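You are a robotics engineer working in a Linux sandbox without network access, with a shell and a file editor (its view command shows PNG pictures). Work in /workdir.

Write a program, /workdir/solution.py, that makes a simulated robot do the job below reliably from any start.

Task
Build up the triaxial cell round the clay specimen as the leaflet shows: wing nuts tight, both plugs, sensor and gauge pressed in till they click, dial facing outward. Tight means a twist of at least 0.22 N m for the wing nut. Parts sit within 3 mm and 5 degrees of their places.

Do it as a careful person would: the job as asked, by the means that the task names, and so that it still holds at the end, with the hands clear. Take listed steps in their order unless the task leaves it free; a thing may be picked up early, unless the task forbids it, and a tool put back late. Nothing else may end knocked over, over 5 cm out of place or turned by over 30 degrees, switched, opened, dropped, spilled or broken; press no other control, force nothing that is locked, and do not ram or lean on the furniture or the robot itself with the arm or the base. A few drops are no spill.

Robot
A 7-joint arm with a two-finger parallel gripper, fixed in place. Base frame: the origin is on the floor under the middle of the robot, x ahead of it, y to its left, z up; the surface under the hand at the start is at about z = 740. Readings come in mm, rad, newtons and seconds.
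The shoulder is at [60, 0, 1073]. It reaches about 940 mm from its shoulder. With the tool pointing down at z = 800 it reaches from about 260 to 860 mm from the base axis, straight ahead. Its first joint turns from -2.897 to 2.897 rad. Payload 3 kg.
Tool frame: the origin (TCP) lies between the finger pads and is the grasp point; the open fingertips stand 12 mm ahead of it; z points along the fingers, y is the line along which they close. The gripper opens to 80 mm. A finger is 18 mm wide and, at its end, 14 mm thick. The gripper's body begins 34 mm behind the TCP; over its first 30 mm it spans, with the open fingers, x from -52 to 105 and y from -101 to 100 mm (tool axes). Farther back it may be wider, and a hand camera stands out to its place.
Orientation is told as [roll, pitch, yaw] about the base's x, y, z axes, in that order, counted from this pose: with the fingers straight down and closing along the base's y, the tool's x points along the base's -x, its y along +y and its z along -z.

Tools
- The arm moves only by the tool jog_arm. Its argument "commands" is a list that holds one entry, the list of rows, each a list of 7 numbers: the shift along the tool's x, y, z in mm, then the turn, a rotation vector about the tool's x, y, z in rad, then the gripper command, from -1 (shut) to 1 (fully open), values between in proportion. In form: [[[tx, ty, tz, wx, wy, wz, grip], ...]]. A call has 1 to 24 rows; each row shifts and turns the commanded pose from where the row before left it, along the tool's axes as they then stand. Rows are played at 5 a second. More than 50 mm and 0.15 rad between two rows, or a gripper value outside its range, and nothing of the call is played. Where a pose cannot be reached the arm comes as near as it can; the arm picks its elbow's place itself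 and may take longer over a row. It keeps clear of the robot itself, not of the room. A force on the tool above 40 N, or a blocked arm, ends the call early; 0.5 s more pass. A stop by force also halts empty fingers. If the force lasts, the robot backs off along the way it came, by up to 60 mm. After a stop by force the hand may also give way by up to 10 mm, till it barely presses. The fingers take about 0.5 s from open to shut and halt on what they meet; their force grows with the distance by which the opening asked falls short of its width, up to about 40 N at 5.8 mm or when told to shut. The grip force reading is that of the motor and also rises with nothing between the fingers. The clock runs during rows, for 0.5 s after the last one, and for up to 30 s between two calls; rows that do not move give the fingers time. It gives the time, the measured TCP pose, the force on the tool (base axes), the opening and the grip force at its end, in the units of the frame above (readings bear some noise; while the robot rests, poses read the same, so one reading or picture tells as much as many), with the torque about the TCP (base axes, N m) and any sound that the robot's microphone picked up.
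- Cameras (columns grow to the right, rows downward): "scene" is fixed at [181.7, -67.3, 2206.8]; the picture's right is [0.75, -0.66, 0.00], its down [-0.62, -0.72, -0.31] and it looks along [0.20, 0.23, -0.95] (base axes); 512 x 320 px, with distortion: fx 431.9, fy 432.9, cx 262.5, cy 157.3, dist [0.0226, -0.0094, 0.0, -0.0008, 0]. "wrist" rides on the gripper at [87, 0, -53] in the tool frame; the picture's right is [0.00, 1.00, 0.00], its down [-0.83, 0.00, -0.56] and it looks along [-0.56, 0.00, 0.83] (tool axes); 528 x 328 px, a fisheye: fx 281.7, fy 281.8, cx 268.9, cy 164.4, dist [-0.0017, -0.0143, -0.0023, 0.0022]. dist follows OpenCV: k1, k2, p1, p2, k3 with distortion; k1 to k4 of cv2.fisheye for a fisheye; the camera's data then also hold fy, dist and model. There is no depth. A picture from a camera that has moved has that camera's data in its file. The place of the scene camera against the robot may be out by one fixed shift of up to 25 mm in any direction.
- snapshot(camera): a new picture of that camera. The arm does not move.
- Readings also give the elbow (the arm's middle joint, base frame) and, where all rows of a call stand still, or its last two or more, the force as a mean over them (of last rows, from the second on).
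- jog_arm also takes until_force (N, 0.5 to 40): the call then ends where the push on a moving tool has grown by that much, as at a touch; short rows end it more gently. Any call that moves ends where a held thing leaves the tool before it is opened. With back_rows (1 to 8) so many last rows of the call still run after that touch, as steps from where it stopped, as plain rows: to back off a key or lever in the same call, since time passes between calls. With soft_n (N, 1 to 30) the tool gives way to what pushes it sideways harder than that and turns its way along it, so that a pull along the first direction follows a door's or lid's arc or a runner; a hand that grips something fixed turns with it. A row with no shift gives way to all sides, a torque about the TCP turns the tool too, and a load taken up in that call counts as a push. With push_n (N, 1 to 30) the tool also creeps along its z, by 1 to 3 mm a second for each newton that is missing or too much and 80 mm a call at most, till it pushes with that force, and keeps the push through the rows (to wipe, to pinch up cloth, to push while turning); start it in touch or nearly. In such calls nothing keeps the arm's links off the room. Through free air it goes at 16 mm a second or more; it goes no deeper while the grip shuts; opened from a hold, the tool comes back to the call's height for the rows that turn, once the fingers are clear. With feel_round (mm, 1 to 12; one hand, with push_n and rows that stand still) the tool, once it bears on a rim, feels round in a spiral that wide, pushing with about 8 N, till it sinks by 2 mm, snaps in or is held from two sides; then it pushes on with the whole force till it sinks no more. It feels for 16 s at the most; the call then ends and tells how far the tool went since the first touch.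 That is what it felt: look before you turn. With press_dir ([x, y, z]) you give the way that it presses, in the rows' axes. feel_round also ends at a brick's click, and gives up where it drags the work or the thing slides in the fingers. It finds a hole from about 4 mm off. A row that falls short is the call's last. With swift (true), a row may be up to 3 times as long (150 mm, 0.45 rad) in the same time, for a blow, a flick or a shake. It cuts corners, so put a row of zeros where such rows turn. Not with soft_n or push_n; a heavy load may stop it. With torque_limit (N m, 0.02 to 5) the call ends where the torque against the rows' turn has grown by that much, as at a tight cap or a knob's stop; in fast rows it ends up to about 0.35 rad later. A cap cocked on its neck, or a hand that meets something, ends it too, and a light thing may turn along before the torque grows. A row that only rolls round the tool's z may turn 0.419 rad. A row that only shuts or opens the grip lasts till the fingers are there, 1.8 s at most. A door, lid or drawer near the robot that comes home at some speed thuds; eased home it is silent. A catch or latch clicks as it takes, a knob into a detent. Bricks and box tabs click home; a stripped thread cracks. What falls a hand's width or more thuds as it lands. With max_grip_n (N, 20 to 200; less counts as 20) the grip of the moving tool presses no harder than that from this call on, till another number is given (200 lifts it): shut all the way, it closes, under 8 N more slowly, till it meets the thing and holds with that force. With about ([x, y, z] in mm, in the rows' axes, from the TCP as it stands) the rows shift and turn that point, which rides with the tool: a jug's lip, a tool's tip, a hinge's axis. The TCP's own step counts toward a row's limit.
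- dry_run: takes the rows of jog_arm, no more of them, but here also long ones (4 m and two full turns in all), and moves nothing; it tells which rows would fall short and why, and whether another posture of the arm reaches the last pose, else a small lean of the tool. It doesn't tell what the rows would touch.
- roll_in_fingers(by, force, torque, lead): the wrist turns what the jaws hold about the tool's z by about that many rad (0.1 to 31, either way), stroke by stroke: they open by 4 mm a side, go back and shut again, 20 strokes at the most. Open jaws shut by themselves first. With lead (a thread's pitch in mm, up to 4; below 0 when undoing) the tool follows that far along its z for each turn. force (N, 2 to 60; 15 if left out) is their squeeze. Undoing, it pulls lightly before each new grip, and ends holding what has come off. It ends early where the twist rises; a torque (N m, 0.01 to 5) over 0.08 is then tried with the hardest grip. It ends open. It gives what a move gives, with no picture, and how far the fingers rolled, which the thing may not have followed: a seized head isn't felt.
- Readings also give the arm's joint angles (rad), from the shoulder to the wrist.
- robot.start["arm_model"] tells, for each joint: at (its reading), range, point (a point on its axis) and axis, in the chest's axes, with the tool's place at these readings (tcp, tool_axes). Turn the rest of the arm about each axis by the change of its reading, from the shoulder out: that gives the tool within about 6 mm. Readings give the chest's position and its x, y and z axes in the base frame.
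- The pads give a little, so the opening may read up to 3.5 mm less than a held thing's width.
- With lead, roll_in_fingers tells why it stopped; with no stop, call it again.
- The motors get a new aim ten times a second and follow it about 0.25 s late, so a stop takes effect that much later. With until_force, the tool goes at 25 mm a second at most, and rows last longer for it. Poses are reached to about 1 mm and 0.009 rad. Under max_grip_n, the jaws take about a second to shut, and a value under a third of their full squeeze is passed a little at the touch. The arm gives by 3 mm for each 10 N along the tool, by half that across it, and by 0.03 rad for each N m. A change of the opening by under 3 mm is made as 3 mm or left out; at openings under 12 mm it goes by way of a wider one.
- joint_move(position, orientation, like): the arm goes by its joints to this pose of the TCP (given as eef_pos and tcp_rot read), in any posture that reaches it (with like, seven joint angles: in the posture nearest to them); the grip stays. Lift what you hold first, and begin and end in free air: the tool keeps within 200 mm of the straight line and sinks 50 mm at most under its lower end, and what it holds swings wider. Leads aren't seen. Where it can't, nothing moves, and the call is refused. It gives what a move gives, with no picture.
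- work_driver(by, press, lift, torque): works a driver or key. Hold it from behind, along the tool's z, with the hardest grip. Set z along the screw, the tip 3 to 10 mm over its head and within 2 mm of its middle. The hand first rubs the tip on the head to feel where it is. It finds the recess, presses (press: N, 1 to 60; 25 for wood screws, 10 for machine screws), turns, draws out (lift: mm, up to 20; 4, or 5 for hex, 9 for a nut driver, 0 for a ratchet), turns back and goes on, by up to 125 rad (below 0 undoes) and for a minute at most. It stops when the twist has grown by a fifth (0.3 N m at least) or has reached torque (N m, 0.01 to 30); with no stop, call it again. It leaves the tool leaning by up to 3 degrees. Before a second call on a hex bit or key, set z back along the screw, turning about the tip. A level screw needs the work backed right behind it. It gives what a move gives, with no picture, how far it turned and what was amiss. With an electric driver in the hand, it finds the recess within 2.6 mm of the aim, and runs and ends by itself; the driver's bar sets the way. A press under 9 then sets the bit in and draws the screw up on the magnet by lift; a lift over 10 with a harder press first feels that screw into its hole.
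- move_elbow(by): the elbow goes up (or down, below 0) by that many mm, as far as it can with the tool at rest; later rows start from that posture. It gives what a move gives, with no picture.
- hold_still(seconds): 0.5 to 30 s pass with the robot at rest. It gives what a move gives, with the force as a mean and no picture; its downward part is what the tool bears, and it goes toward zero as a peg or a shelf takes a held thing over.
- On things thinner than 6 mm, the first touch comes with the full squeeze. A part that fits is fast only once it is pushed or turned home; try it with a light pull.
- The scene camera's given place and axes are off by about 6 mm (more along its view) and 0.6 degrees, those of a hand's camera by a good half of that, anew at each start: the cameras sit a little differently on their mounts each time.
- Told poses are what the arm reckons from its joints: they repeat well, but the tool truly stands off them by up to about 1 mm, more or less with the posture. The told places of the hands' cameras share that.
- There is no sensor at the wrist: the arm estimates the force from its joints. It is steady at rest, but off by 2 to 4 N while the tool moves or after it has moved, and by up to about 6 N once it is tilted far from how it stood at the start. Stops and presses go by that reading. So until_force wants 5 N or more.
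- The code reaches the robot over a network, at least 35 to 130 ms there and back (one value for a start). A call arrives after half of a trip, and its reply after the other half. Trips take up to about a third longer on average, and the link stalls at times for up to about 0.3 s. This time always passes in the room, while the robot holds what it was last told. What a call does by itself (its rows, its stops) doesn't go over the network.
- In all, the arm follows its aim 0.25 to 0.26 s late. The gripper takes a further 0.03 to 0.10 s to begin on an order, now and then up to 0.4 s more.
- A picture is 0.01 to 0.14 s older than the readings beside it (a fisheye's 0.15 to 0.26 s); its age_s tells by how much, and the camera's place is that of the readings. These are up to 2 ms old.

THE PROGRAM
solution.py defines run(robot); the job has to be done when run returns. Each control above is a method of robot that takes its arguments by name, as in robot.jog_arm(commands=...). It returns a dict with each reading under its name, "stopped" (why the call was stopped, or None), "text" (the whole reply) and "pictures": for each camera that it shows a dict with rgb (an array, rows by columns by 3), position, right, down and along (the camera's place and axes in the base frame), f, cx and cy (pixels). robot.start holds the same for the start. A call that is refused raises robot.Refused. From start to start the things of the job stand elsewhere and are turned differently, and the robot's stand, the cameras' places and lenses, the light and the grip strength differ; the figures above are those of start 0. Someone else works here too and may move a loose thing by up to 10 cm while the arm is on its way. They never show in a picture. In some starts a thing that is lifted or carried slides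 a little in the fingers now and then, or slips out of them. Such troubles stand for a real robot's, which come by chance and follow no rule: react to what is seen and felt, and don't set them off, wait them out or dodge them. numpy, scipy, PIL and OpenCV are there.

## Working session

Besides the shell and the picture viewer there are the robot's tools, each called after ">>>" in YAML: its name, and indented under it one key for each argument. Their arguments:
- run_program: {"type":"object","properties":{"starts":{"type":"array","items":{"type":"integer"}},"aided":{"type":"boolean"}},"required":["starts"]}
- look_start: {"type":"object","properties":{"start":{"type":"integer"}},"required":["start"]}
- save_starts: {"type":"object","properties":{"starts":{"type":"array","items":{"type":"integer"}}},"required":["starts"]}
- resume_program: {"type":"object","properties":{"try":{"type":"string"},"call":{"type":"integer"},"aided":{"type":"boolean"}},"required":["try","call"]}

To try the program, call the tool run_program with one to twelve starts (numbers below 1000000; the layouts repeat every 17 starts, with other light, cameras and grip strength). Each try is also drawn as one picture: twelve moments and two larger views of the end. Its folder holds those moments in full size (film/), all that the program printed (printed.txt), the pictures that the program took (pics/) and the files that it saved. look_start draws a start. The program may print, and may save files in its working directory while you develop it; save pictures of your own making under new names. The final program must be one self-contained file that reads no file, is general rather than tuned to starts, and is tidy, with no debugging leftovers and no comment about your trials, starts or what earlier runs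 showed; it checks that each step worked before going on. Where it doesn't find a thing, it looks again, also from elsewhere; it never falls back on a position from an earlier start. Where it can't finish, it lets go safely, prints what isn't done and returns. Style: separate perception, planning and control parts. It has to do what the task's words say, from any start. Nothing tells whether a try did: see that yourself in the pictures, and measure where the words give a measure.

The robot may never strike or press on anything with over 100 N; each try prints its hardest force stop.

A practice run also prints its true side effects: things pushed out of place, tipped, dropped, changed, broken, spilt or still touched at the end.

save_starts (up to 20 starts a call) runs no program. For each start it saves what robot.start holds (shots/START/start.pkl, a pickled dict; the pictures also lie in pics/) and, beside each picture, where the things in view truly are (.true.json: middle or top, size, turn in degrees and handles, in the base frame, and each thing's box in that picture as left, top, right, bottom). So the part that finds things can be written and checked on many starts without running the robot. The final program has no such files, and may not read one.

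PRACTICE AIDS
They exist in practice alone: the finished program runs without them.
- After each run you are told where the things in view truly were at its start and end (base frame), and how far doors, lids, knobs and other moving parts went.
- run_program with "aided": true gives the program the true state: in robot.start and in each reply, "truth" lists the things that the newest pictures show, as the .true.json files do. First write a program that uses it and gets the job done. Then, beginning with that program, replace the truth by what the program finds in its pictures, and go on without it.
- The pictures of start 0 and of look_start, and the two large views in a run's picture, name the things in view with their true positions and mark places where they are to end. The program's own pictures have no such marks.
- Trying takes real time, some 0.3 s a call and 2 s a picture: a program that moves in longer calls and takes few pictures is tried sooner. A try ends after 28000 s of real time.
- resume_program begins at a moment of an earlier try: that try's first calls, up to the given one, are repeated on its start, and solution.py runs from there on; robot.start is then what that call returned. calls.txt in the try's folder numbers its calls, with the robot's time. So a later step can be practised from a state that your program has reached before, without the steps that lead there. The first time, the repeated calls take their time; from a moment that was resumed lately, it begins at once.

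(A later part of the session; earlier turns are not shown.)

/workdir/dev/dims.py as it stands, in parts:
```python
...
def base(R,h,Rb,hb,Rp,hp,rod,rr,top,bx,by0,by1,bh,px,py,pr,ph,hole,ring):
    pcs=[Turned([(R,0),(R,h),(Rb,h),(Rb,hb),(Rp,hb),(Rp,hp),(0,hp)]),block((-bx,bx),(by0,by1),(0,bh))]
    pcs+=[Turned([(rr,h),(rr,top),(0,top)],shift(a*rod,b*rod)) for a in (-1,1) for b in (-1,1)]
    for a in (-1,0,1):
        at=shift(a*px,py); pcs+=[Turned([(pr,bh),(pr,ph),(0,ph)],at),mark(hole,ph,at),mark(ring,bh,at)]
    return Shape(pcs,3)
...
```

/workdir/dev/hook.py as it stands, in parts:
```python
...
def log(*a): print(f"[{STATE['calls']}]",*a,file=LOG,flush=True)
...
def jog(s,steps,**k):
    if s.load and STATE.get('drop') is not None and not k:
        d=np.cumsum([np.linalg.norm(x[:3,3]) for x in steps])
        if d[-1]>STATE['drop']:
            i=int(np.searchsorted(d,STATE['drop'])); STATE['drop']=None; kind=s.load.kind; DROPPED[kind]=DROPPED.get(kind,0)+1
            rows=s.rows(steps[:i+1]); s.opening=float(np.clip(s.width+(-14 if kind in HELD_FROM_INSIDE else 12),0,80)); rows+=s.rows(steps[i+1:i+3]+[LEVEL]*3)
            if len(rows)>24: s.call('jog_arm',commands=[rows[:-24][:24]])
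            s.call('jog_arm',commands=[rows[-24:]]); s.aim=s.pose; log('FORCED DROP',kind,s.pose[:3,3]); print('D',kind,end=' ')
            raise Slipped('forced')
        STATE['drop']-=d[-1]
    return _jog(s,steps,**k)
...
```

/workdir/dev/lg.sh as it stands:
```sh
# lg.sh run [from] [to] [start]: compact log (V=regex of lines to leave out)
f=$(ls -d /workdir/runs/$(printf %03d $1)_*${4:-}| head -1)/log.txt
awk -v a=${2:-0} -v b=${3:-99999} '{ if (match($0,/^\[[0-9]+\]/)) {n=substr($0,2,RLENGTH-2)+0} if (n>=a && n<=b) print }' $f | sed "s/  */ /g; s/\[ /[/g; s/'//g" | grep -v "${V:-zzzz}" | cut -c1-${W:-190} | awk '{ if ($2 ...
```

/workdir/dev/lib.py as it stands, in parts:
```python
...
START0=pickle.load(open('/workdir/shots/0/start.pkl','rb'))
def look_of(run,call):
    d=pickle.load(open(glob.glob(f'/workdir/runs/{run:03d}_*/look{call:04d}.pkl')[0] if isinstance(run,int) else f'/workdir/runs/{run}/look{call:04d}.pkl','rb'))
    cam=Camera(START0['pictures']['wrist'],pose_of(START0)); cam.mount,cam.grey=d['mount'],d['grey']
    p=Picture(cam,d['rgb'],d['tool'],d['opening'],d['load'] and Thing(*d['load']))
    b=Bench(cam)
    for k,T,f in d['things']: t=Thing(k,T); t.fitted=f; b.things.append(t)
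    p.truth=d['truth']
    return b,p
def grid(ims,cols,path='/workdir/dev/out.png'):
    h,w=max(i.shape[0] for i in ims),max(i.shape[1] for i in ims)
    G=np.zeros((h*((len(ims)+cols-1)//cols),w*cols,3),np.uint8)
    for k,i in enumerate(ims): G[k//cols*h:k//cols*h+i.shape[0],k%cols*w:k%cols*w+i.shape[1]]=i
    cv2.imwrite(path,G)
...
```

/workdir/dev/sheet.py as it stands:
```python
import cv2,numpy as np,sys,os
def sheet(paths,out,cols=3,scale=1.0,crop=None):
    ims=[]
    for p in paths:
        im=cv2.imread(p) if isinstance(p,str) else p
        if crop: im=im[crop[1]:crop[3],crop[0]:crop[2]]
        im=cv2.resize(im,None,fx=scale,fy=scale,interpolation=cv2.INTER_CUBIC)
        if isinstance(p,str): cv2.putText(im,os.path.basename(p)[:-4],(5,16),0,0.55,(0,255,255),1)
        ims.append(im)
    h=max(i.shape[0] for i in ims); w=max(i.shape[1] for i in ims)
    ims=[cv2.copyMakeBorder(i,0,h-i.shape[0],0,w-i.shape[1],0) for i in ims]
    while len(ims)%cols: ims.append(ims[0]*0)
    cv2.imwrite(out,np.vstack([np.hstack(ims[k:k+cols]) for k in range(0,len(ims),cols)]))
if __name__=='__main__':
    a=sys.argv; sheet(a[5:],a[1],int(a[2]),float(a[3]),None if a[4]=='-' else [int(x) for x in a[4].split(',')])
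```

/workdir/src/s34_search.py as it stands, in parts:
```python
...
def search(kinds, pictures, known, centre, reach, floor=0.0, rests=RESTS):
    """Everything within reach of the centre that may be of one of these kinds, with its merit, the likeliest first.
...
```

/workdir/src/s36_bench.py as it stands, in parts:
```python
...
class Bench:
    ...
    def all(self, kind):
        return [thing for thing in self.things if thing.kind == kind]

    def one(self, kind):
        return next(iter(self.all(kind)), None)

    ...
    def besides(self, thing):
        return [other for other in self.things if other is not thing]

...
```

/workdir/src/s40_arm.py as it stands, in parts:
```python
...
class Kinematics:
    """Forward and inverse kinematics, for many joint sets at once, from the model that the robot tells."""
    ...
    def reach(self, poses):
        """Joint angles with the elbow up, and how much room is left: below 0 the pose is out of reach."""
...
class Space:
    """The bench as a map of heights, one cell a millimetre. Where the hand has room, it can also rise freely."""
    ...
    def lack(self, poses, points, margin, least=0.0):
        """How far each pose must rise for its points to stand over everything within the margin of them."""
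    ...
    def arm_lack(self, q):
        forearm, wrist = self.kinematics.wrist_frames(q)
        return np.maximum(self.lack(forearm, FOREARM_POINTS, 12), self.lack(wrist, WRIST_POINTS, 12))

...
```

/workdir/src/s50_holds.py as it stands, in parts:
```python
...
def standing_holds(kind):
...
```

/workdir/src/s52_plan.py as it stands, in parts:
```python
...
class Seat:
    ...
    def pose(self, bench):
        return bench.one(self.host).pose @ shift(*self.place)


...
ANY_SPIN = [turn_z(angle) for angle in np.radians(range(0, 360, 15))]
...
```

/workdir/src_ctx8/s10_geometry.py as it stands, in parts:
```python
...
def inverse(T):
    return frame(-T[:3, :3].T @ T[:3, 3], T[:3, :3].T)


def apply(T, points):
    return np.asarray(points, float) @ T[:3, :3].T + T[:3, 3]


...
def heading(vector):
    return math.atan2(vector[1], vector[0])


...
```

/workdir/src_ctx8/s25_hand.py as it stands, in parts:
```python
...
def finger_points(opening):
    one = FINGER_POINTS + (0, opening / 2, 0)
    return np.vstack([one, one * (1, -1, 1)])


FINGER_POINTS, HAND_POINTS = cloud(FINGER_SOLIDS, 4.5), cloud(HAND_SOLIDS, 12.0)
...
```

View /workdir/dev/out.png

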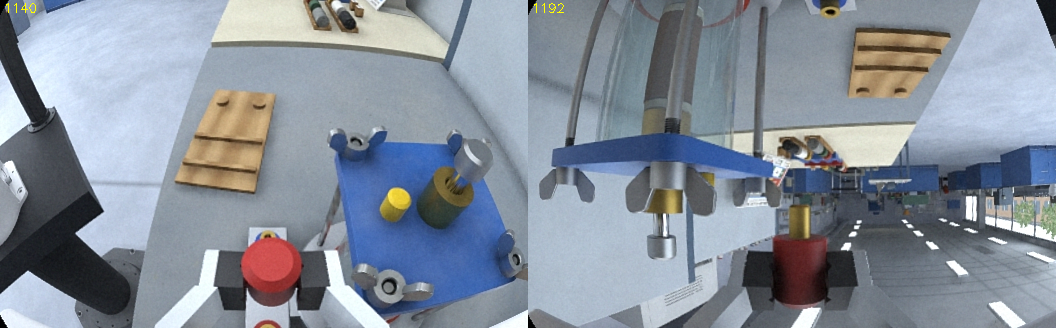

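```bash
cd /workdir; for f in runs/03[4-9]_start??/log.txt runs/03[0-9]_start?/log.txt; do awk -v f=$(basename $(dirname $f)) '/confirm/{c=$0} /not where it was/{print f,c}' $f; done 2>/dev/null | grep -v "038_start62" | sed 's/  */ /g; s/moved \[[^]]*\] [0-9.]*//; s/_start/_/; s/confirm //' | cut -c1-100 | awk '{printf "%s;  ", $0} NR%2==0{print ""}' | head -40; ls runs/038_start59 | grep -v look; sed -n 1,59p src/s20_parts.py
```

```text
035_55 [223] base False 0.07  TB [1.1 0.1 0.8] t0 y104;  035_57 [562] vent plug False 0.02  TB [ 67.9 -45.4 0. ] t90 y121;  
035_60 [200] head False 0.0  TB [-14.2 54.2 0. ] t0 y64;  035_60 [272] base False 0.0  TB [0.2 0.3 0.8] t0 y124;  
036_51 [328] red plug False 0.05  ;  036_51 [494] head False 0.01  TB [ 2.8 -27.2 2. ] t2 y-26;  
036_51 [571] head False 0.0  TB [ 2.8 -27.2 2. ] t2 y-26;  036_51 [643] head False 0.0  TB [ 2.8 -27.2 2. ] t2 y-26;  
036_51 [714] head False 0.01  TB [ 2.8 -27.2 2. ] t2 y-26;  036_51 [787] head False 0.0  TB [ 2.8 -27.2 2. ] t2 y-26;  
036_51 [858] head False 0.0  TB [ 2.8 -27.2 2. ] t2 y-26;  036_55 [1300] nut False 0.05  TB [13.2 15. 5.7] t0 y49;  
036_59 [691] nut False 0.04  TB [-174.8 12.6 -3.9] t119 y112;  036_63 [2626] base False 0.05  TB [-0.1 1.7 0.7] t0 y2;  
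037_56 [426] head False 0.0  TB [ 50.8 -85. 0. ] t0 y162;  037_61 [1765] red plug False 0.06  ;  
037_61 [1964] red plug False 0.07  ;  038_53 [715] nut 0.0  TB [391.6 56.4 187.5] t0 y-109;  
038_59 [1140] base 0.0  TB [-1.1 -0.3 0.8] t0 y-45;  calls.txt
cp1017.pkl
cp1086.pkl
cp1120.pkl
cp119.pkl
cp1201.pkl
cp158.pkl
cp187.pkl
cp215.pkl
cp242.pkl
cp272.pkl
cp305.pkl
cp335.pkl
cp368.pkl
cp470.pkl
cp583.pkl
cp685.pkl
cp868.pkl
film
film.png
log.txt
pics
printed.txt
solution.py
# ============================================================================
# The kit: shapes and sizes. A part's z is up when it is fitted, and 0 is its foot.
# ============================================================================

TABLE_Z = 740.0
PLATE_TOP, BOSS_TOP, PEDESTAL_TOP, ROD_TOP, PORT_TOP = 22.0, 34.0, 50.0, 193.0, 38.0
ROD_PLACES = [(x * 53.03, y * 53.03) for x, y in ((1, 1), (-1, -1), (-1, 1), (1, -1))]
PORT_PLACES = {"red plug": (55.0, -116.0), "gauge": (0.0, -116.0), "sensor": (-55.0, -116.0)}
HEAD_UNDER, HEAD_TOP, BUSH_TOP, VENT_PLACE = 6.0, 18.0, 46.0, (0.0, -37.0)
RING_THICK, DISC_THICK, WALL_HEIGHT = 5.0, 7.0, 145.0
RACK_TOP, RAIL_TOP = 24.0, 17.0
RACK_HOLES = [(-105.0, 6.4), (-55.0, 3.5), (-5.0, 4.5), (55.0, 4.5), (115.0, 4.5)]
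ON_ITS_BACK = turn_x(math.pi / 2)
ACROSS = frame(axes=np.array([[0.0, 0.0, 1.0], [1.0, 0.0, 0.0], [0.0, 1.0, 0.0]]))


def drum(radius, low, high, paint, at=None):
    return Turned([(0, low), (radius, low), (radius, high), (0, high)], at, paint)


def knob(radius, low, high, bevel, paint, at=None):
    return Turned([(0, low), (radius, low), (radius, high - bevel), (radius - bevel, high), (0, high)], at, paint)


def tube(inner, outer, height, paint):
    return Turned([(inner, 0), (outer, 0), (outer, height), (inner, height), (inner, 0), (outer, 0)], None, paint, False)


class Pipe(Rod):
    """The bulk of a tube, for keeping clear of it."""

    def __init__(self, inner, outer, height):
        super().__init__(outer, 0, height)
        self.inner = inner

    def distance(self, points):
        return np.maximum(super().distance(points), self.inner - np.hypot(points[..., 0], points[..., 1]))

    def skin(self, spacing):
        levels = np.linspace(0, self.high, 2 + int(self.high / 12))
        radii = np.linspace(self.inner, self.radius, 2 + int((self.radius - self.inner) / spacing))
        return np.vstack([r * circle(int(6.3 * r / spacing)) + z * UP for r in radii for z in levels])


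def base_shape():
    pieces = [Turned([(88, 0), (88, PLATE_TOP - 2), (86, PLATE_TOP), (45, PLATE_TOP), (45, BOSS_TOP - 3), (42, BOSS_TOP),
                      (19, BOSS_TOP), (19, PEDESTAL_TOP - 1), (18, PEDESTAL_TOP), (0, PEDESTAL_TOP)], paint="grey"),
              block((-77.2, 77.2), (-140, -92.5), (0, 22.5), paint="grey")]
    pieces += [Turned([(3.9, PLATE_TOP), (3.9, ROD_TOP - 0.5), (0, ROD_TOP - 0.5)], shift(*place))
               for place in ROD_PLACES]
    for place, paint in zip(PORT_PLACES.values(), ("red", "black", "blue")):
        at = shift(*place)
        pieces += [Turned([(8.9, 22.5), (8.9, PORT_TOP - 0.3), (0, PORT_TOP - 0.3)], at, "brass"),
                   Mark(3.8, PORT_TOP - 0.3, at), Mark(15.85, 22.5, at, paint)]
    steps = [Rod(86, 0, PLATE_TOP), Rod(42, 0, BOSS_TOP), Rod(18, 0, PEDESTAL_TOP)]
    return Shape(pieces, 3.0, hull=steps + [solid for piece in pieces for solid in piece.solids()])


def head_shape():
```

```bash
cd /workdir; for f in runs/03[4-9]_*/log.txt; do awk -v f=$(basename $(dirname $f)) '/PICK/{k=$3} /picked True/{n++} /FORCED/{fo++} /TROUBLE.*slipped out/{s=s" "k"#"n"("$3")"} /SLID/{sl=sl" "$4"#"n} END{print f,"picks",n,"forced",fo+0,"slips:",s,"| slid:",sl}' $f; done | grep -v "picks  " | sed 's/_start/_/' | cut -c1-170; cat dev/slips.py | head -30
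```

```text
035_52 picks 7 forced 0 slips:  | slid:  vent#6
035_55 picks 13 forced 0 slips:  vent#13(place) | slid:  vent#5 vent#6 vent#6 vent#6 vent#7 vent#9 vent#11
035_57 picks 9 forced 0 slips:  | slid:  vent#5
035_60 picks 12 forced 0 slips:  head#3(place) vent#12(place) | slid:  vent#6 vent#7 vent#8 vent#9 vent#10 vent#11
036_51 picks 23 forced 0 slips:  | slid:  nut#12
036_55 picks 17 forced 0 slips:  nut#16(pick) | slid: 
036_59 picks 17 forced 0 slips:  nut#10(pick) | slid: 
036_63 picks 38 forced 0 slips:  | slid:  nut#19 vent#24 ram#28 ram#30 red#32 sensor#37
037_52 picks 22 forced 0 slips:  nut#19(turn_nut) nut#19(turn_nut) | slid:  red#22 red#22
037_54 picks 5 forced 0 slips:  | slid:  disc#2
037_56 picks 32 forced 0 slips:  head#7(pick) nut#12(place) nut#21(turn_nut) ram#24(place) | slid:  nut#18 nut#20 vent#22 red#27 sensor#31 sensor#31
037_57 picks 17 forced 0 slips:  head#7(pick) nut#11(place) nut#14(pick) nut#17(place) | slid:  nut#8 nut#13
037_58 picks 11 forced 0 slips:  | slid: 
037_61 picks 22 forced 0 slips:  nut#18(turn_nut) nut#18(turn_nut) | slid:  red#22 red#22
037_67 picks 4 forced 0 slips:  | slid:  disc#4 disc#4
038_1003 picks 25 forced 9 slips:  nut#13(place) nut#19(place) nut#19(pick) | slid:  nut#18
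038_1006 picks 14 forced 6 slips:  gauge#12(pick) | slid:  red#8
038_1009 picks 15 forced 6 slips:  | slid: 
038_1012 picks 24 forced 9 slips:  nut#10(pick) | slid: 
038_52 picks 26 forced 0 slips:  | slid: 
038_53 picks 15 forced 0 slips:  | slid:  nut#12
038_59 picks 24 forced 0 slips:  | slid: 
038_62 picks 2 forced 0 slips:  | slid: 
038_65 picks 28 forced 0 slips:  | slid:  red#23
import glob,re,sys
for run in sorted(sum((glob.glob(f'/workdir/runs/{p}_*') for p in sys.argv[1:]),[])):
    try: L=open(run+'/log.txt').read().split('\n')
    except: continue
    n=sum(' picked True' in l for l in L); out=[]
    for i,l in enumerate(L):
        if 'TROUBLE' in l and 'slipped' in l and 'turn_nut' not in l:
            pk=[x for x in L[:i] if ' PICK ' in x][-1]; j=[x for x in L[max(0,i-3):i] if 'left the tool' in x]
            kind=re.search(r'PICK ([a-z ]+) \[',pk).group(1); p0=[float(v) for v in re.search(r'PICK [a-z ]+ \[(.*?)\]',pk).group(1).split()]
            p=[float(v) for v in re.search(r'\] .*?\[(.*?)\] F',j[-1]).group(1).split()] if j else None
            f=[x for x in L[i:] if ' found ' in x or 'nowhere' in x][:1]
            fo=re.sub(r' 0\.\d+ ',' ',re.sub(r'\s+',' ',f[0].split('] ',1)[1]))[:60] if f else ''
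            out.append(f"   {l.split()[0]} {kind} in {l.split()[2]} "+(f"moved {((p[0]-p0[0])**2+(p[1]-p0[1])**2)**.5:.0f} up {p[2]-p0[2]:.0f}" if p else '?')+' -> '+fo)
    if n: print(run[-11:],'picks',n,'slips',len(out)); print(*out,sep='\n',end='\n' if out else '')
```

```bash
cd /workdir; python3 dev/slips.py 035 036 037 038 | grep -v "slips 0"; for r in 1003 1006 1009 1012; do echo "== $r"; grep -h "FORCED\|found\|FAILED\|nowhere" runs/038_start$r/log.txt | sed 's/  */ /g; s/FORCED DROP/D/; s/ 0\.[0-9]* TB.*t\([0-9]*\) y.*/ t\1/; s/\.[0-9]*//g; s/^\[[0-9]*\] //; s/TROUBLE seek//' | tr '\n' ';' | cut -c1-1100; echo; done
```

```text
035_start55 picks 13 slips 1
   [747] vent plug in place moved 177 up 176 -> TROUBLE seek the vent plug is nowhere to be seen
035_start60 picks 12 slips 2
   [235] head in place moved 267 up 192 -> found [420.9 666.2 763. ] TB [ 0.8 -0. ] t0 y99
   [610] vent plug in place moved 226 up 213 -> TROUBLE seek the vent plug is nowhere to be seen
036_start55 picks 17 slips 1
   [668] nut in pick moved 7 up 72 -> found [539.6 76.6 751.9] TB [ -0.6 0.1] t0 y119
036_start59 picks 17 slips 1
   [435] nut in pick moved 6 up 39 -> found [616.8 160.4 751.9] TB [-174.8 12.6 -3.9] t119 y112
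037_start56 picks 32 slips 3
   [358] head in pick moved 0 up 88 -> found [251.2 701. 763. ] TB [ 50.8 -85. 0. ] t0 y162
   [590] nut in place moved 423 up 157 -> found [438.7 560. 748.2] TB [-0.7 0. -0.2] t119 y66
   [1600] ram in place moved 33 up 168 -> found [720.8 324.4 777.2] TB [0.2 0.8] t0 y-80
037_start57 picks 17 slips 4
   [351] head in pick moved 1 up 88 -> found [299.8 708.6 763. ] TB [-0.8 -0.6 -0. ] t0 y-65
   [522] nut in place moved 9 up 103 -> 
   [674] nut in pick moved 5 up 4 -> 
   [808] nut in place moved 264 up 212 -> 
8_start1003 picks 25 slips 3
   [845] nut in place moved 498 up 273 -> found [447.1 641.1 751.9] TB [-0.1 -1.1 0.1] t0 y150
   [1229] nut in place moved 19 up 202 -> found [229.4 593.5 750.3] TB [ -0.5 -1.3] t90 y-114
   [1312] nut in pick moved 6 up 84 -> found [249. 599.3 751.9] TB [-0. -1.3 0.1] t0 y-114
8_start1006 picks 14 slips 1
   [1237] gauge in pick moved 1 up 86 -> found [716.8 421.9 751. ] 
8_start1012 picks 24 slips 1
   [718] nut in pick moved 3 up 81 -> found [812.8 340.3 751.4] TB [ 1.2 -1.3 -1.4] t84 y52
== 1003
D ring [258 420 913 ];found [259 421 759] t0;D disc [443 462 961];found [377 482 743] t0;D ball [548 397 952];found [619 412 769 ] 1 ;FAILED ball the ball could not be fitted;D head [310 640 911];found [261 673 763 ] t0;D nut [446 640 851];D nut [484 94 848 ];D nut [234 665 892];found [447 641 751] t0;found [260 559 750] t90;found [691 298 749] t90;found [229 593 750] t90;found [249 599 751] t0;found [441 436 770] t0;found [404 374 771] t0;found [531 345 783] t0;D sensor [538 258 891];FAILED wing nut 4 the wing nut 4 could not be fitted;D red plug [597 130 877];

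== 1006
D ring [488 515 961];found [409 529 764] t3;D disc [209 616 913];D specimen [665 300 964]; the specimen is nowhere to be seen;FAILED specimen the specimen is nowhere to be seen;D wall [ 522 543 1125]; the wall is nowhere to be seen;FAILED cell wall the wall is nowhere to be seen;D red plug [479 597 986];found [689 347 749] 0 ;D gauge [692 142 902];found [705 151 751 ] 0 ;found [716 421 751 ] 0 ;FAILED gauge the arm has no posture for that pose;

== 1009
D ring [275 462 913];found [276 465 759] t0;D disc [222 519 923];found [184 528 755] t16;D ball [542 284 956];found [569 247 747 ] 1 TB [-1 -0 0 ] t83 y-144;found [411 538 812] t0;D head [491 375 980]; the head is nowhere to be seen;FAILED cell head the head is nowhere to be seen;D red plug [764 162 851];found [780 165 749] t90;D sensor [713 31 914]; the sensor is nowhere to be seen;FAILED sensor the sensor is nowhere to be seen;

== 1012
D ring [397 458 960];found [345 485 754] t11;D disc [421 461 960];D specimen [ 584 321 1034];found [674 251 782] t90;found [407 467 765] t0;D wall [476 671 969];FAILED upper disc the upper disc could not be fitted;D nut [465 203 847];D nut [751 370 925];found [812 340 751] t84;found [829 323 749] t90;found [297 573 751] t0;found [604 425 773] t0;found [435 394 785] t0;FAILED wing nut 3 the wing nut 3 could not be fitted;FAILED wing nut 4 the wing nut 4 could not be fitted;D vent plug [676 -14 847];found [672 5 748 ] t90;D red plug [687 224 854];found [625 272 773] 0 ;D sensor [742 283 845];found [738 272 751 ] t90;
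```

```bash
cd /workdir; head -3 runs/037_start56/calls.txt | cut -c1-200; cat > dev/slip2.py <<'E'
import glob,re
for run in sorted(glob.glob('/workdir/runs/03[5-9]_*')+glob.glob('/workdir/runs/04*')):
    try: L=open(run+'/log.txt').read().split('\n'); C=open(run+'/calls.txt').read().split('\n')
    except: continue
    for i,l in enumerate(L):
        if 'left the tool' in l and 'jog_' in l and 'torque' not in l and not any('FORCED' in x for x in L[i:i+3]):
            n=int(l[1:l.index(']')]); pk=[x for x in L[:i] if ' PICK ' in x][-1]
            print(run[-11:],re.sub(r'\s+',' ',pk)[:45],'|',re.sub(r'\s+',' ',l)[:130])
E
python3 dev/slip2.py | cut -c1-200; sed -n 355,360p runs/037_start56/calls.txt | cut -c1-200
```

```text
1 0.1 s dry_run
2 3.8 s jog_arm
3 4.9 s hold_still
035_start55 [720] PICK vent plug [225. 660. 748.] cost 14 | [747] jog_ [381.6 577.7 923.6] F [0.4, 0.3, -0.1] w 0.0 ['stopped in row 10: the held thing left the tool']
035_start60 [218] PICK head [256.9 821.4 763. ] cost 13 t | [235] jog_ [437.1 624.8 954.7] F [-1.4, -0.6, -0.2] w 0.0 ['heard: thud', 'stopped in row 8: the held thing left the tool']
035_start60 [582] PICK vent plug [506. 117.3 748. ] cost  | [610] jog_ [539.1 340.4 961.3] F [0.9, -1.6, -0.3] w 0.0 ['stopped in row 11: the held thing left the tool']
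036_start55 [653] PICK nut [549.1 78.4 749.5] cost 40 til | [668] jog_ [556.3 80.1 821.3] F [0.5, -0.5, 1.5] w 0.0 ['stopped in row 4: the held thing left the tool']
036_start59 [421] PICK nut [451.5 177.9 749.2] cost 26 ti | [435] jog_ [457. 180.7 788.3] F [1.0, -1.1, -0.6] w 0.0 ['stopped in row 3: the held thing left the tool']
037_start56 [344] PICK head [250.1 698.9 763. ] cost 12 t | [358] jog_ [250.3 699.3 850.9] F [0.1, -2.1, 0.8] w 0.0 ['stopped in row 5: the held thing left the tool']
037_start56 [573] PICK nut [500.3 101.3 749.5] cost 40 ti | [590] jog_ [413.7 515.8 906.5] F [0.5, -0.1, 0.6] w 0.0 ['heard: thud', 'stopped in row 23: the held thing left the tool']
037_start56 [1584] PICK ram [731.2 315.7 777.2] cost 12 t | [1600] jog_ [706.3 337.6 945.1] F [0.8, -2.4, 3.1] w 0.0 ['heard: thud', 'stopped in row 6: the held thing left the tool']
037_start57 [336] PICK head [301. 705.2 763. ] cost 12 ti | [351] jog_ [300.2 705.1 851.3] F [1.0, 0.9, -1.0] w 0.0 ['stopped in row 5: the held thing left the tool']
037_start57 [494] PICK nut [363.1 597.5 750.4] cost 26 ti | [522] jog_ [366.9 589.2 853.1] F [-0.9, -2.7, -2.9] w 0.0 ['heard: thud', 'stopped in row 14: the held thing left the tool']
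037_start57 [661] PICK nut [ 788.9 -170.5 749.5] cost 45  | [674] jog_ max_grip_n=200.0 [ 785.9 -174. 753.1] F [-0.3, 0.5, -2.0] w 14.0 ['stopped in row 3: the held thing left the tool']
037_start57 [733] PICK nut [495. 105. 751.9] cost 12 tilt | [808] jog_ [415.9 356.5 963.6] F [-0.3, -0.7, -1.3] w 0.0 ['stopped in row 1: the held thing left the tool']
8_start1003 [829] PICK nut [757.9 -40.4 749.5] cost 27 ti | [845] jog_ [ 577.3 423.2 1022.8] F [1.5, -0.9, 0.3] w 0.0 ['heard: thud', 'stopped in row 14: the held thing left the tool']
8_start1003 [1209] PICK nut [345. 525. 749.5] cost 31 til | [1229] jog_ [364.2 523.5 951.9] F [0.9, -0.4, -2.2] w 0.0 ['heard: thud', 'stopped in row 5: the held thing left the tool']
8_start1003 [1297] PICK nut [228.8 593. 749.5] cost 27 ti | [1312] jog_ [222.4 593.9 833.8] F [0.6, -0.8, 1.2] w 0.0 ['stopped in row 5: the held thing left the tool']
8_start1006 [1222] PICK gauge [714.6 261.6 792.3] cost 12 | [1237] jog_ [714.7 260.8 878.5] F [0.4, -0.9, 0.2] w 0.0 ['stopped in row 5: the held thing left the tool']
8_start1012 [704] PICK nut [705. 0. 751.9] cost 12 tilt 0 | [718] jog_ [707.5 -1.9 833.1] F [-2.3, -0.9, -1.3] w 0.0 ['stopped in row 5: the held thing left the tool']
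355 508.3 s jog_arm
356 510.5 s jog_arm
357 511.8 s jog_arm
358 513.1 s jog_arm
359 513.9 s jog_arm
360 524.3 s jog_arm
```

```bash
cd /workdir; V='in hand\|confirm\|picked\|jog_\|CHECKP\|caught\|SITS' W=135 N=62 bash dev/lg.sh 38 1170 1900 1003 | sed 's/ | L.*//; s/np.float64//; s/array//; s/TROUBLE/T/; s/-> set None//; s/ False [0-9.]*$//'
```

```text
[1170] PICK nut [688.9 300.3 749.5] cost 48 tilt 30 30  w 46
[1176] PICK nut [687.2 302. 750.5] cost 49 tilt 45 45  w 46
[1203] LEVEL [345. 525. 749.7] [-0.3 0.9 -0.1]
[1209] PICK nut [345. 525. 749.5] cost 31 tilt 30 32  w 45.6
[1215] join [343.4 519.8 909.8] F [0.7, -1.6, -2.5] w 79.4 []
[1229] T place the part slipped out of the fingers
[1230] SEEK nut
[1260] adopt nut [230. 595.9 749.5] (([229.4, 593.5, 750.3]), (0.41), [0.26, 0.97, -0.02], TB [0.6 -0.5 -1.3] t90 y-114)
[1260] found [229.4 593.5 750.3] 0.41178574712961963 TB [0.6 -0.5 -1.3] t90 y-114
[1260] LEVEL [229.4 593.5 750.3] [0.3 1. -0. ]
[1266] PICK nut [229.4 593.4 749.5] cost 27 tilt 30 32  w 45.6
[1271] PICK nut [229.9 598.5 750.1] cost 27 tilt 4 57  w 45.6
[1277] PICK nut [235.3 593.7 748.2] cost 41 tilt 0 30  w 45.6
[1285] LEVEL [230.6 596.5 750.9] [0.3 0.9 -0.1]
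[1292] PICK nut [230.6 596.4 749.5] cost 27 tilt 30 32  w 45.6
[1297] PICK nut [228.8 593. 749.5] cost 27 tilt 30 32  w 45.6
[1312] T pick the part slipped out of the fingers
[1313] SEEK nut
[1342] adopt nut [249. 599.1 751.9] (([249. , 599.3, 751.9]), (0.35), [0.0, -0.0, 1.0], TB [-0. -1.3 0.1] t0 y-114) 
[1342] found [249. 599.3 751.9] 0.3481331277815834 TB [-0. -1.3 0.1] t0 y-114
[1342] PICK nut [249. 599.3 751.9] cost 12 tilt 0 0 -> screw head w 19.0 True 30.0
[1389] SEEK nut
[1420] adopt nut [430.8 443.2 770.2] (([441.4, 436.5, 770.2]), (0.16), [0.0, 0.87, -0.5], TB [27.6 -6.5 172.8] t0 y-131)
[1420] found [441.4 436.5 770.2] 0.1580321973465856 TB [27.6 -6.5 172.8] t0 y-131
[1420] PICK nut [441.4 436.5 770.2] cost 65 tilt 45 49  w 46
[1424] join [367.9 367.5 1240.5] F [2.6, -1.0, 2.5] w 79.4 []
[1424] T pick there is no way there
[1425] LOOK ROUND [451.3 433.6 776.1]
[1438] LOOK ROUND [444.9 415.8 749.5]
[1451] LOOK ROUND [446.1 413.3 749.5]
[1464] LOOK ROUND [445.1 414.6 749.5]
[1477] LOOK ROUND [447.4 417. 748.2]
[1490] LOOK ROUND [447.5 414.9 751.9]
[1503] SEEK nut
[1532] adopt nut [451.4 337.5 771.5] None TB [17.6 92.5 171.5] t0 y-131
[1544] adopt nut [410.5 387. 771.5] (([404.8, 374.7, 771.5]), (0.2), [-0.0, 1.0, -0.0], TB [64.2 55.3 171.5] t0 y-131) 
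[1544] found [404.8 374.7 771.5] 0.19704807569958077 TB [64.2 55.3 171.5] t0 y-131
[1544] PICK nut [404.8 374.7 771.5] cost 43 tilt 15 15  w 46
[1549] PICK nut [402.7 370.9 771.5] cost 41 tilt 15 15  w 45.6
[1557] T pick the nut is not where it was
[1558] SEEK nut
[1587] adopt nut [558.8 346.1 773.9] (([531.2, 345.4, 783.4]), (0.24), [0.08, 0.97, 0.24], TB [-62.2 84.6 159.6] t0 y-13
[1587] found [531.2 345.4 783.4] 0.2444007910669422 TB [-62.2 84.6 159.6] t0 y-131
[1587] ASIDE sensor
[1587] PICK sensor [578.8 264.8 751. ] cost 16 tilt 0 0  w 62
[1613] T place the sensor does not come to rest at its height
[1613] PUT BACK
[1628] LOOK ROUND [480. 89.2 751. ]
[1641] PICK sensor [578.6 265.3 751. ] cost 18 tilt 30 30  w 63
[1649] PICK sensor [577.3 267.5 751. ] cost 17 tilt 30 30  w 62
[1654] PICK sensor [542. 245.1 751. ] cost 17 tilt 0 0  w 62
[1670] FORCED DROP sensor [538.2 258.7 891.9]
[1670] T place forced
[1671] aside True
[1671] LOOK ROUND [531.2 345.4 783.4]
[1684] ASIDE sensor
[1684] PICK sensor [539.4 247.8 751. ] cost 17 tilt 0 0  w 62
[1711] aside True
[1711] LOOK ROUND [530. 344.9 783.4]
[1725] LOOK ROUND [529.1 344. 783.4]
[1738] LOOK ROUND [529.2 343.7 783.4]
```

```bash
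cd /workdir; grep -h "adopt" runs/038_*/log.txt | grep -v "specimen \[ *315" | sed 's/np.float64//; s/array//; s/  */ /g; s/\[ /[/g' | python3 -c "
import sys,re
for l in sys.stdin:
    k=re.search(r'adopt ([a-z ]+) \[',l).group(1); m=re.search(r'\)\, \(([0-9.]+)\)|\), ([0-9.]+),',l); tb=re.search(r'TB \[(.*?)\]',l)
    e=max(abs(float(v)) for v in tb.group(1).split()) if tb else -1
    print(k[:4],(m.group(1) or m.group(2)) if m else 'None',f'e{e:.0f}',end='; ')
"; echo; V='in hand\|confirm\|picked\|jog_\|CHECKP\|caught\|SITS' W=135 N=40 bash dev/lg.sh 38 780 1500 1012 | sed 's/ | L.*//; s/np.float64//; s/array//; s/TROUBLE/T/; s/-> set None//; s/ False [0-9.]*$//'
```

```text
ring 0.69 e1; disc 0.87 e0; ball 1.0 e-1; head 0.8 e1; nut 0.33 e1; nut 0.46 e1; nut None e406; nut None e321; nut None e235; nut 0.41 e2; nut 0.41 e1; nut 0.35 e1; nut 0.16 e173; nut None e172; nut 0.2 e172; nut 0.24 e160; red  None e-1; red  None e-1; red  None e-1; red  None e-1; red  None e-1; red  None e-1; ring 0.68 e2; spec None e200; spec None e130; spec None e29; spec None e318; spec None e266; spec None e269; wall None e288; wall None e79; red  None e-1; red  None e-1; red  None e-1; red  0.51 e-1; gaug 0.56 e-1; gaug 0.6 e-1; ring 0.68 e1; disc 0.79 e0; ball 1.0 e1; wall 0.15 e0; head None e268; head None e10; red  0.52 e0; sens None e740; sens None e758; sens None e748; ring 0.86 e1; spec 0.54 e1; disc 0.64 e0; nut 0.26 e1; nut 0.36 e1; nut 0.44 e1; nut None e195; nut None e169; nut None e172; nut 0.14 e169; nut 0.19 e157; vent None e213; vent None e485; vent None e214; vent 0.55 e0; red  0.38 e-1; sens None e276; sens None e67; sens 0.5 e1; nut None e326; nut None e332; nut None e427; nut 0.36 e0; gaug 0.45 e-1; 

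[800] PICK nut [905.1 119.7 749.5] cost 47 tilt 30 30  w 14
[816] FORCED DROP nut [751.2 370.2 925.1]
[816] T place forced
[817] SEEK nut
[846] adopt nut [804.5 354.3 748.2] (([812.8, 340.3, 751.4]), (0.26), [0.25, 0.97, -0.05], TB [1.2 -1.3 -1.4] t84 y52) 
[846] found [812.8 340.3 751.4] 0.2596235784535667 TB [1.2 -1.3 -1.4] t84 y52
[846] LEVEL [812.8 340.3 751.4] [0.3 1. -0.1]
[846] PICK nut [812.8 340.3 751.4] cost 47 tilt 26 19  w 38
[862] T pick the fingers did not get the nut
[863] SEEK nut
[893] adopt nut [828.7 323.1 749.5] (([829.8, 323.5, 749.4]), (0.36), [0.24, 0.97, -0.05], TB [-0.8 -0.5 -0.4] t90 y-1) 
[893] found [829.8 323.5 749.4] 0.3591843219470816 TB [-0.8 -0.5 -0.4] t90 y-1
[893] LEVEL [829.8 323.5 749.4] [0.2 1. -0. ]
[893] PICK nut [829.8 323.5 749.4] cost 45 tilt 15 8  w 14
[918] PICK nut [315. 600. 749.5] cost 26 tilt 15 47  w 45.6
[923] LEVEL [318.2 600.5 750.9] [-0.3 -0.9 -0. ]
[930] PICK nut [318.2 600.5 749.5] cost 26 tilt 15 47  w 45.6
[936] LEVEL [318.1 597.6 748.7] [-0.3 -1. -0. ]
[943] PICK nut [318.1 597.6 749.5] cost 26 tilt 15 47  w 45.6
[949] LEVEL [320.3 596.4 749.9] [-0.3 -0.9 -0. ]
[956] PICK nut [320.3 596.5 749.5] cost 26 tilt 15 47  w 45.6
[962] PICK nut [317.4 599.5 750.4] cost 26 tilt 19 48  w 45.6
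[976] T pick the fingers did not get the nut
[977] SEEK nut
[1007] adopt nut [297.4 573. 751.9] (([297.6, 573. , 751.9]), (0.44), [0.0, 0.0, 1.0], TB [-0.6 -0. 0.1] t0 y56) 
[1007] found [297.6 573. 751.9] 0.43920776200514133 TB [-0.6 -0. 0.1] t0 y56
[1007] PICK nut [297.6 573. 751.9] cost 12 tilt 0 0 -> screw head w 19.0 True 30.0
[1053] SEEK nut
[1082] adopt nut [499.7 521.7 748.2] None TB [44.3 -113.7 194.8] t0 y-93
[1094] adopt nut [505.3 530.6 773.9] None TB [38.7 -122.6 169.1] t0 y-93
[1106] adopt nut [573.9 487.3 771.5] None TB [-29.9 -79.3 171.5] t0 y-93
[1134] adopt nut [632.9 416.8 771.5] (([604.6, 425.3, 773.7]), (0.14), [-0.15, 0.95, 0.28], TB [-60.6 -17.3 169.3] t0 y-
[1134] found [604.6 425.3 773.7] 0.14244551407596273 TB [-60.6 -17.3 169.3] t0 y-93
[1134] PICK nut [604.6 425.3 773.7] cost 47 tilt 32 32  w 46
[1139] join [601.9 427.9 1088.5] F [-1.7, -0.5, 0.2] w 79.6 []
[1142] T pick the nut is not where it was
[1143] SEEK nut
[1172] adopt nut [428.7 369.3 773.9] (([435.4, 394.2, 785.8]), (0.19), [0.17, 0.94, 0.28], TB [-38.4 43.8 157.2] t0 y78)
[1172] found [435.4 394.2 785.8] 0.18880728080722484 TB [-38.4 43.8 157.2] t0 y78
```

```bash
cd /workdir; grep -h "adopt\|SEEK\|FORCED" runs/038_start1006/log.txt | sed 's/np.float64//; s/array//; s/  */ /g; s/\[ /[/g' | cut -c1-120 | sed -n 4,22p;  grep -h "adopt head\|SEEK head" runs/038_start1009/log.txt | sed 's/  */ /g' | cut -c1-120 | head -5
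```

```text
[225] FORCED DROP disc [209.6 616.4 913.1]
[300] FORCED DROP specimen [665.3 300.8 964.6]
[301] SEEK specimen
[330] adopt specimen [492.8 371.4 780.9] None TB [161.2 -200.4 -21.9] t90 y-57
[342] adopt specimen [650.1 300.8 782.9] None TB [3.9 -129.8 -23.9] t90 y-57
[354] adopt specimen [682.9 189.6 758.9] None TB [-28.9 -18.6 0.1] t90 y-57
[526] adopt specimen [971.7 14.1 758.9] None TB [-317.7 156.9 0.1] t90 y-57
[538] adopt specimen [865.4 -94.6 758.9] None TB [-211.4 265.6 0.1] t90 y-57
[550] adopt specimen [923.3 -34.3 758.9] None TB [-269.3 205.3 0.1] t90 y-57
[568] FORCED DROP wall [522.8 543.5 1125.7]
[569] SEEK wall
[598] adopt wall [446.9 443.8 834.5] None TB [-13.9 288.2 -42.5] t90 y23
[770] adopt wall [354.3 652.9 812.5] None TB [78.7 79.1 -20.5] t90 y23
[788] FORCED DROP red plug [479.7 597.9 986.6]
[789] SEEK red plug
[818] adopt red plug [370.8 520.2 757.1] None 
[830] adopt red plug [299.5 500.9 757.1] None 
[842] adopt red plug [439.3 465.4 771.5] None 
[1014] adopt red plug [689.3 347.5 749.5] (([689.4, 347.1, 749.5]), (0.51), [0.0, 1.0, 0.0], '') 
[534] SEEK head
[563] adopt head [214.9 527.1 770.6] None TB [ 268.1 -119.1 171.4] t16 y-35
[763] adopt head [410.3 569.5 763. ] None TB [-5.3 -9.5 0. ] t180 y154
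```

```bash
cd /workdir; f() { V='in hand\|picked\|CHECKP\|caught\|SITS\|confirm base' W=150 N=$4 bash dev/lg.sh 38 $2 $3 $1 | sed 's/np.float64//; s/array//; s/TROUBLE/T/; s/-> set None//; s/ False [0-9.]*$//'; }; grep -n "found\|FAILED" runs/038_start1012/log.txt | sed -n 3,4p | cut -c1-50; f 1012 355 420 9; echo; grep "found \[ *619\|FAILED ball" runs/038_start1003/log.txt | cut -c1-40; f 1003 370 470 14; echo; f 1006 1265 1500 16
```

```text
87:[394] found [407.3 467.1 765.5] 0.6360391104904
142:[608] FAILED upper disc the upper disc could n
 | L-0.0 [0.-0.8]
[365] confirm specimen 0.59 moved [-0.4 -0.2 -0. ] 0.015 TB [0.2 -0.6 0.1] t0 y7
[365] SEEK disc
[394] adopt disc [407.5 466.9 765.5] (([407.3, 467.1, 765.5]), (0.64), [0.0, -0.0, 1.0], TB [-0.3 -0.1 -0.5] t0 y-141) 
[394] found [407.3 467.1 765.5] 0.6360391104904685 TB [-0.3 -0.1 -0.5] t0 y-141
[394] LOOK ROUND [407.3 467.1 765.5]
[407] confirm disc 0.92 moved [-0. -0.3 -0. ] 0.0 TB [-0.3 0.2 -0.5] t0 y-141
[407] LOOK ROUND [407.3 466.8 765.5]
[420] confirm disc 0.92 moved [0.3 -0.1 -0. ] 0.0 TB [-0.6 0.3 -0.5] t0 y-141

[428] found [619.7 412.5 769. ] 1.0 
[623] FAILED ball the ball could not be 
 | L-0.0 [0.2-0.
[380] confirm cap 0.57 moved [0. 0. 0.] 0.001 TB [0.6 -0.5 -0. ] t0 y-176
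[380] PICK ball [512.7 168.7 747. ] cost 12 tilt 0 0 -> drop base w 14.0 True 25.0
[385] confirm ball 0.48 moved [-0.7 -1.1 0. ] 0.0 TB [1. 0.4 0. ] t0 y-83
[388] confirm ball 0.44 moved [-0.1 -0. 0. ] 1.833 TB [1.1 0.4 0. ] t0 y-83 | L0.0 [-0.3-0.2]
[397] jog_ [548.3 397.5 952.3] F [1.7, -0.7, 0.3] w 24.9 [heard: thud, thud]
[397] FORCED DROP ball [548.3 397.5 952.3]
[397] T place forced
[398] jog_ [548.1 396.9 995.4] F [0.5, -0.8, 0.2] w 24.9 [heard: thud, thud]
[398] SEEK ball
[399] jog_ max_grip_n=200.0 [548.1 396.9 995.3] F [0.3, -0.7, 0.2] w 80.1 [heard: thud, thud, thud]
[401] jog_ [495.8 344.7 953.2] F [0.2, -0.4, 0.4] w 80.1 [heard: thud, thud, thud, thud]
[428] adopt ball [617.3 411.7 769. ] (([619.7, 412.5, 769. ]), 1.0, [0.0, 0.0, 1.0], ) 
[428] found [619.7 412.5 769. ] 1.0 


[1267] adopt gauge [716.4 422.2 751. ] (([716.8, 421.9, 751. ]), (0.6), [-0.0, -1.0, -0.0], ) 
[1267] found [716.8 421.9 751. ] 0.601882618941863 
[1267] PICK gauge [716.8 421.9 751. ] cost 31 tilt 30 64 -> press base w 50.0 True 61.0
[1273] confirm gauge 0.38 moved [-3.9 -0.6 0. ] 0.058 TB [0.8 0.7 0. ] t90 y-176
[1276] confirm gauge 0.54 moved [-0.1 0.1 -0. ] 0.0 TB [0.9 0.6 0. ] t90 y-176 | L0.0 [0.50.
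[1285] jog_ [465.2 423.7 970.8] F [-0.1, 1.0, 0.5] w 49.0 [out of reach, approached as far as the arm can: row 4 (row 4: joint 6 at its end (1 is at t
[1285] T place the arm did not arrive
[1285] PUT BACK
[1289] T place the arm has no posture for that pose
[1289] FAILED gauge the arm has no posture for that pose
[1291] jog_ until_force=8.0 [388.2 345.2 1010.5] F [-0.8, 0.4, 1.8] w 49.0 [out of reach, approached as far as the arm can: row 23 (row 23: joint 6 at | L270.5 [-3.8-1.6]
[1292] jog_ max_grip_n=200.0 [388.4 345.2 1010.5] F [-1.2, 0.6, 2.2] w 53.9 [heard: thud, thud]
[1295] PICK sensor [618.6 116. 751. ] cost 15 tilt 40 50 -> press base w 22.0 True 33.0
[1300] confirm sensor 0.33 moved [22.1 -21.1 0. ] 0.052 TB [0.1 0.2 0. ] t90 y-45
[1300] PICK sensor [641.9 93.8 751. ] cost 15 tilt 40 50 -> press base w 22.0 True 33.0
```

```bash
cd /workdir; awk '/^\[128[2-9]\]|^\[129[01]\]/' runs/038_start1006/log.txt | sed 's/  */ /g' | cut -c1-330; sed -n 1282,1291p runs/038_start1006/calls.txt | tr '\n' ';'; echo; grep -h "out of reach\|did not arrive\|no way\|no posture\|cannot rise\| join " runs/03[6-8]_*/log.txt | sed 's/  */ /g' | awk '{print $2,$3,$4,$5,$6,$7,$8}' | sed 's/\[.*//' | sort | uniq -c; python3 - <<'E'
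exec(open('/workdir/dev/lib.py').read())
k=Kinematics(START0); print(k.low,k.high)
E
```

```text
[1282] picked True 49.0
[1285] jog_ [465.2 423.7 970.8] F [-0.1, 1.0, 0.5] w 49.0 ['out of reach, approached as far as the arm can: row 4 (row 4: joint 6 at its end (1 is at the shoulder); short by 7.0 mm and 0.122 rad)']
[1285] TROUBLE place the arm did not arrive
[1285] PUT BACK
[1289] TROUBLE place the arm has no posture for that pose
[1289] FAILED gauge the arm has no posture for that pose
[1291] jog_ until_force=8.0 [ 388.2 345.2 1010.5] F [-0.8, 0.4, 1.8] w 49.0 ['out of reach, approached as far as the arm can: row 23 (row 23: joint 6 at its end (1 is at the shoulder); short by 4.0 mm and 0.017 rad)']
[1291] L 270.5 [-3.8 -1.6]
1282 1648.1 s jog_arm;1283 1648.3 s dry_run;1284 1653.7 s jog_arm;1285 1655.2 s jog_arm;1286 1656.0 s jog_arm;1287 1657.0 s jog_arm;1288 1659.7 s jog_arm;1289 1665.2 s jog_arm;1290 1670.3 s jog_arm;1291 1671.7 s jog_arm;
      1 FAILED gauge the arm has no posture
      3 TROUBLE pick there is no way there
      2 TROUBLE place the arm did not arrive
      1 TROUBLE place the arm has no posture
      1 TROUBLE place there is no way there
      1 TROUBLE seek the arm did not arrive
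      1 jog_ 
      1 jog_ until_force=8.0 
     15 join 
[-2.86 -1.73 -2.86  0.1  -2.86 -0.58 -3.65] [2.86 1.73 2.86 3.04 2.86 3.12 2.08]
```

```bash
cd /workdir; cat > dev/p12.py <<'E'
exec(open('/workdir/dev/lib.py').read())
b,p=look_of('038_start1012',420); kin=Kinematics(START0)
part=min(b.all('disc'),key=lambda t:np.linalg.norm(t.middle-(407,467,765))); base=b.one('base')
print(apply(inverse(base.pose),part.middle),base.pose[:3,3],math.degrees(heading(base.pose[:3,0])))
sp=Space(kin,b.besides(part))
tl=lambda T:round(math.degrees(math.acos(-T[2,2])))
for h in standing_holds('disc')[::1]:
    T=np.array([part.pose@s@h.pose for s in ANY_SPIN]); f=np.vstack([finger_points(44),finger_points(38)])
    lf,lh=sp.lack(T,f,1),sp.lack(T,HAND_POINTS,4); k=np.argmin(np.maximum(lf,lh)); q,room=kin.reach(T[k:k+1])
    print(tl(T[0]),k,lf[k].round(1),lh[k].round(1),room.round(2),sp.arm_lack(q).round(0))
ims=[np.ascontiguousarray(p.rgb[:,:,::-1]),np.ascontiguousarray(look_of('038_start1006',354)[1].rgb[:,:,::-1])]
grid(ims,2)
E
python3 dev/p12.py; cat src/s25_hand.py | tail -38
```

```text
[72.24 29.33 25.5 ] [471.6 422.7 740. ] 123.45507209754895
0 10 11.0 105.0 [0.35] [4.]
0 10 11.0 105.0 [0.92] [4.]
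8 10 10.1 95.0 [0.37] [-1.]
8 10 10.1 63.6 [1.03] [-1.]
16 9 11.1 88.8 [0.57] [-8.]
16 10 10.4 66.4 [1.] [-8.]
24 9 11.1 82.1 [0.56] [17.]
24 14 -0.9 42.1 [1.02] [-17.]
32 14 -0.9 78.9 [-0.01] [-126.]
32 14 -0.9 58.3 [0.97] [-43.]
40 14 -0.9 -14.0 [-0.03] [-106.]
40 14 -0.9 58.4 [0.92] [-137.]
50 14 -0.8 4.6 [-1.] [-402.]
50 14 -0.8 51.2 [0.83] [-117.]
FINGER_SOLIDS = [block((-9, 9), (0, 14.3), (-6.3, TIP_AHEAD)),
                 Prism([(7.5, -6), (17.5, -22), (25.5, -22), (14.5, -6)], -10.5, 10.5, ACROSS),
                 block((-10.5, 10.5), (17, 26), (-35, -22))]
FINGER_OUTLINE = [block((-9, 9), (0, 14.3), (-6.3, 9.4))] + FINGER_SOLIDS[1:]
HAND_SOLIDS = [Prism([(-34, -21), (-34, 21), (-95, 32), (-135, 32), (-135, -32), (-95, -32)], -104, 104, ALONGSIDE),
               block((-53, -25), (-18, 18), (-97, -56)),
               Prism([(-61, 91), (-82, 107), (-118, 30), (-106, 30)], -15, 15, ALONGSIDE),
               Prism([(-50, 97), (-76, 114), (-97, 91), (-97, 70), (-63, 72)], -16, 16, ALONGSIDE),
               block((-37, 37), (-91, 0), (-162, -116)),
               Rod(46, -297, -116)]
WRIST_SOLIDS = [Rod(48, -125, 62, ON_ITS_BACK), block((-88, 0), (-46, 46), (-46, 54))]
FOREARM_SOLIDS = [block((-46, 46), (20, 120), (-260, 0)), Rod(68, -420, -200)]


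def tool_pose(place, yaw, lean=0.0, roll=0.0):
    """Fingers down, the camera on the side away from the heading yaw; lean tips the fingers toward that heading."""
    return frame(place) @ turn_z(yaw) @ turn_x(roll) @ turn_y(-lean) @ FINGERS_DOWN


def pose_of(reading):
    return frame(reading["eef_pos"], Rotation.from_euler("xyz", reading["tcp_rot"]).as_matrix()) @ FINGERS_DOWN


def orientation_of(pose):
    return Rotation.from_matrix((pose @ FINGERS_DOWN)[:3, :3]).as_euler("xyz")


def cloud(solids, spacing):
    return np.vstack([solid.skin(spacing) for solid in solids])


def finger_points(opening):
    one = FINGER_POINTS + (0, opening / 2, 0)
    return np.vstack([one, one * (1, -1, 1)])


FINGER_POINTS, HAND_POINTS = cloud(FINGER_SOLIDS, 4.5), cloud(HAND_SOLIDS, 12.0)
FOREARM_POINTS, WRIST_POINTS = cloud(FOREARM_SOLIDS, 28.0), cloud(WRIST_SOLIDS, 20.0)
```

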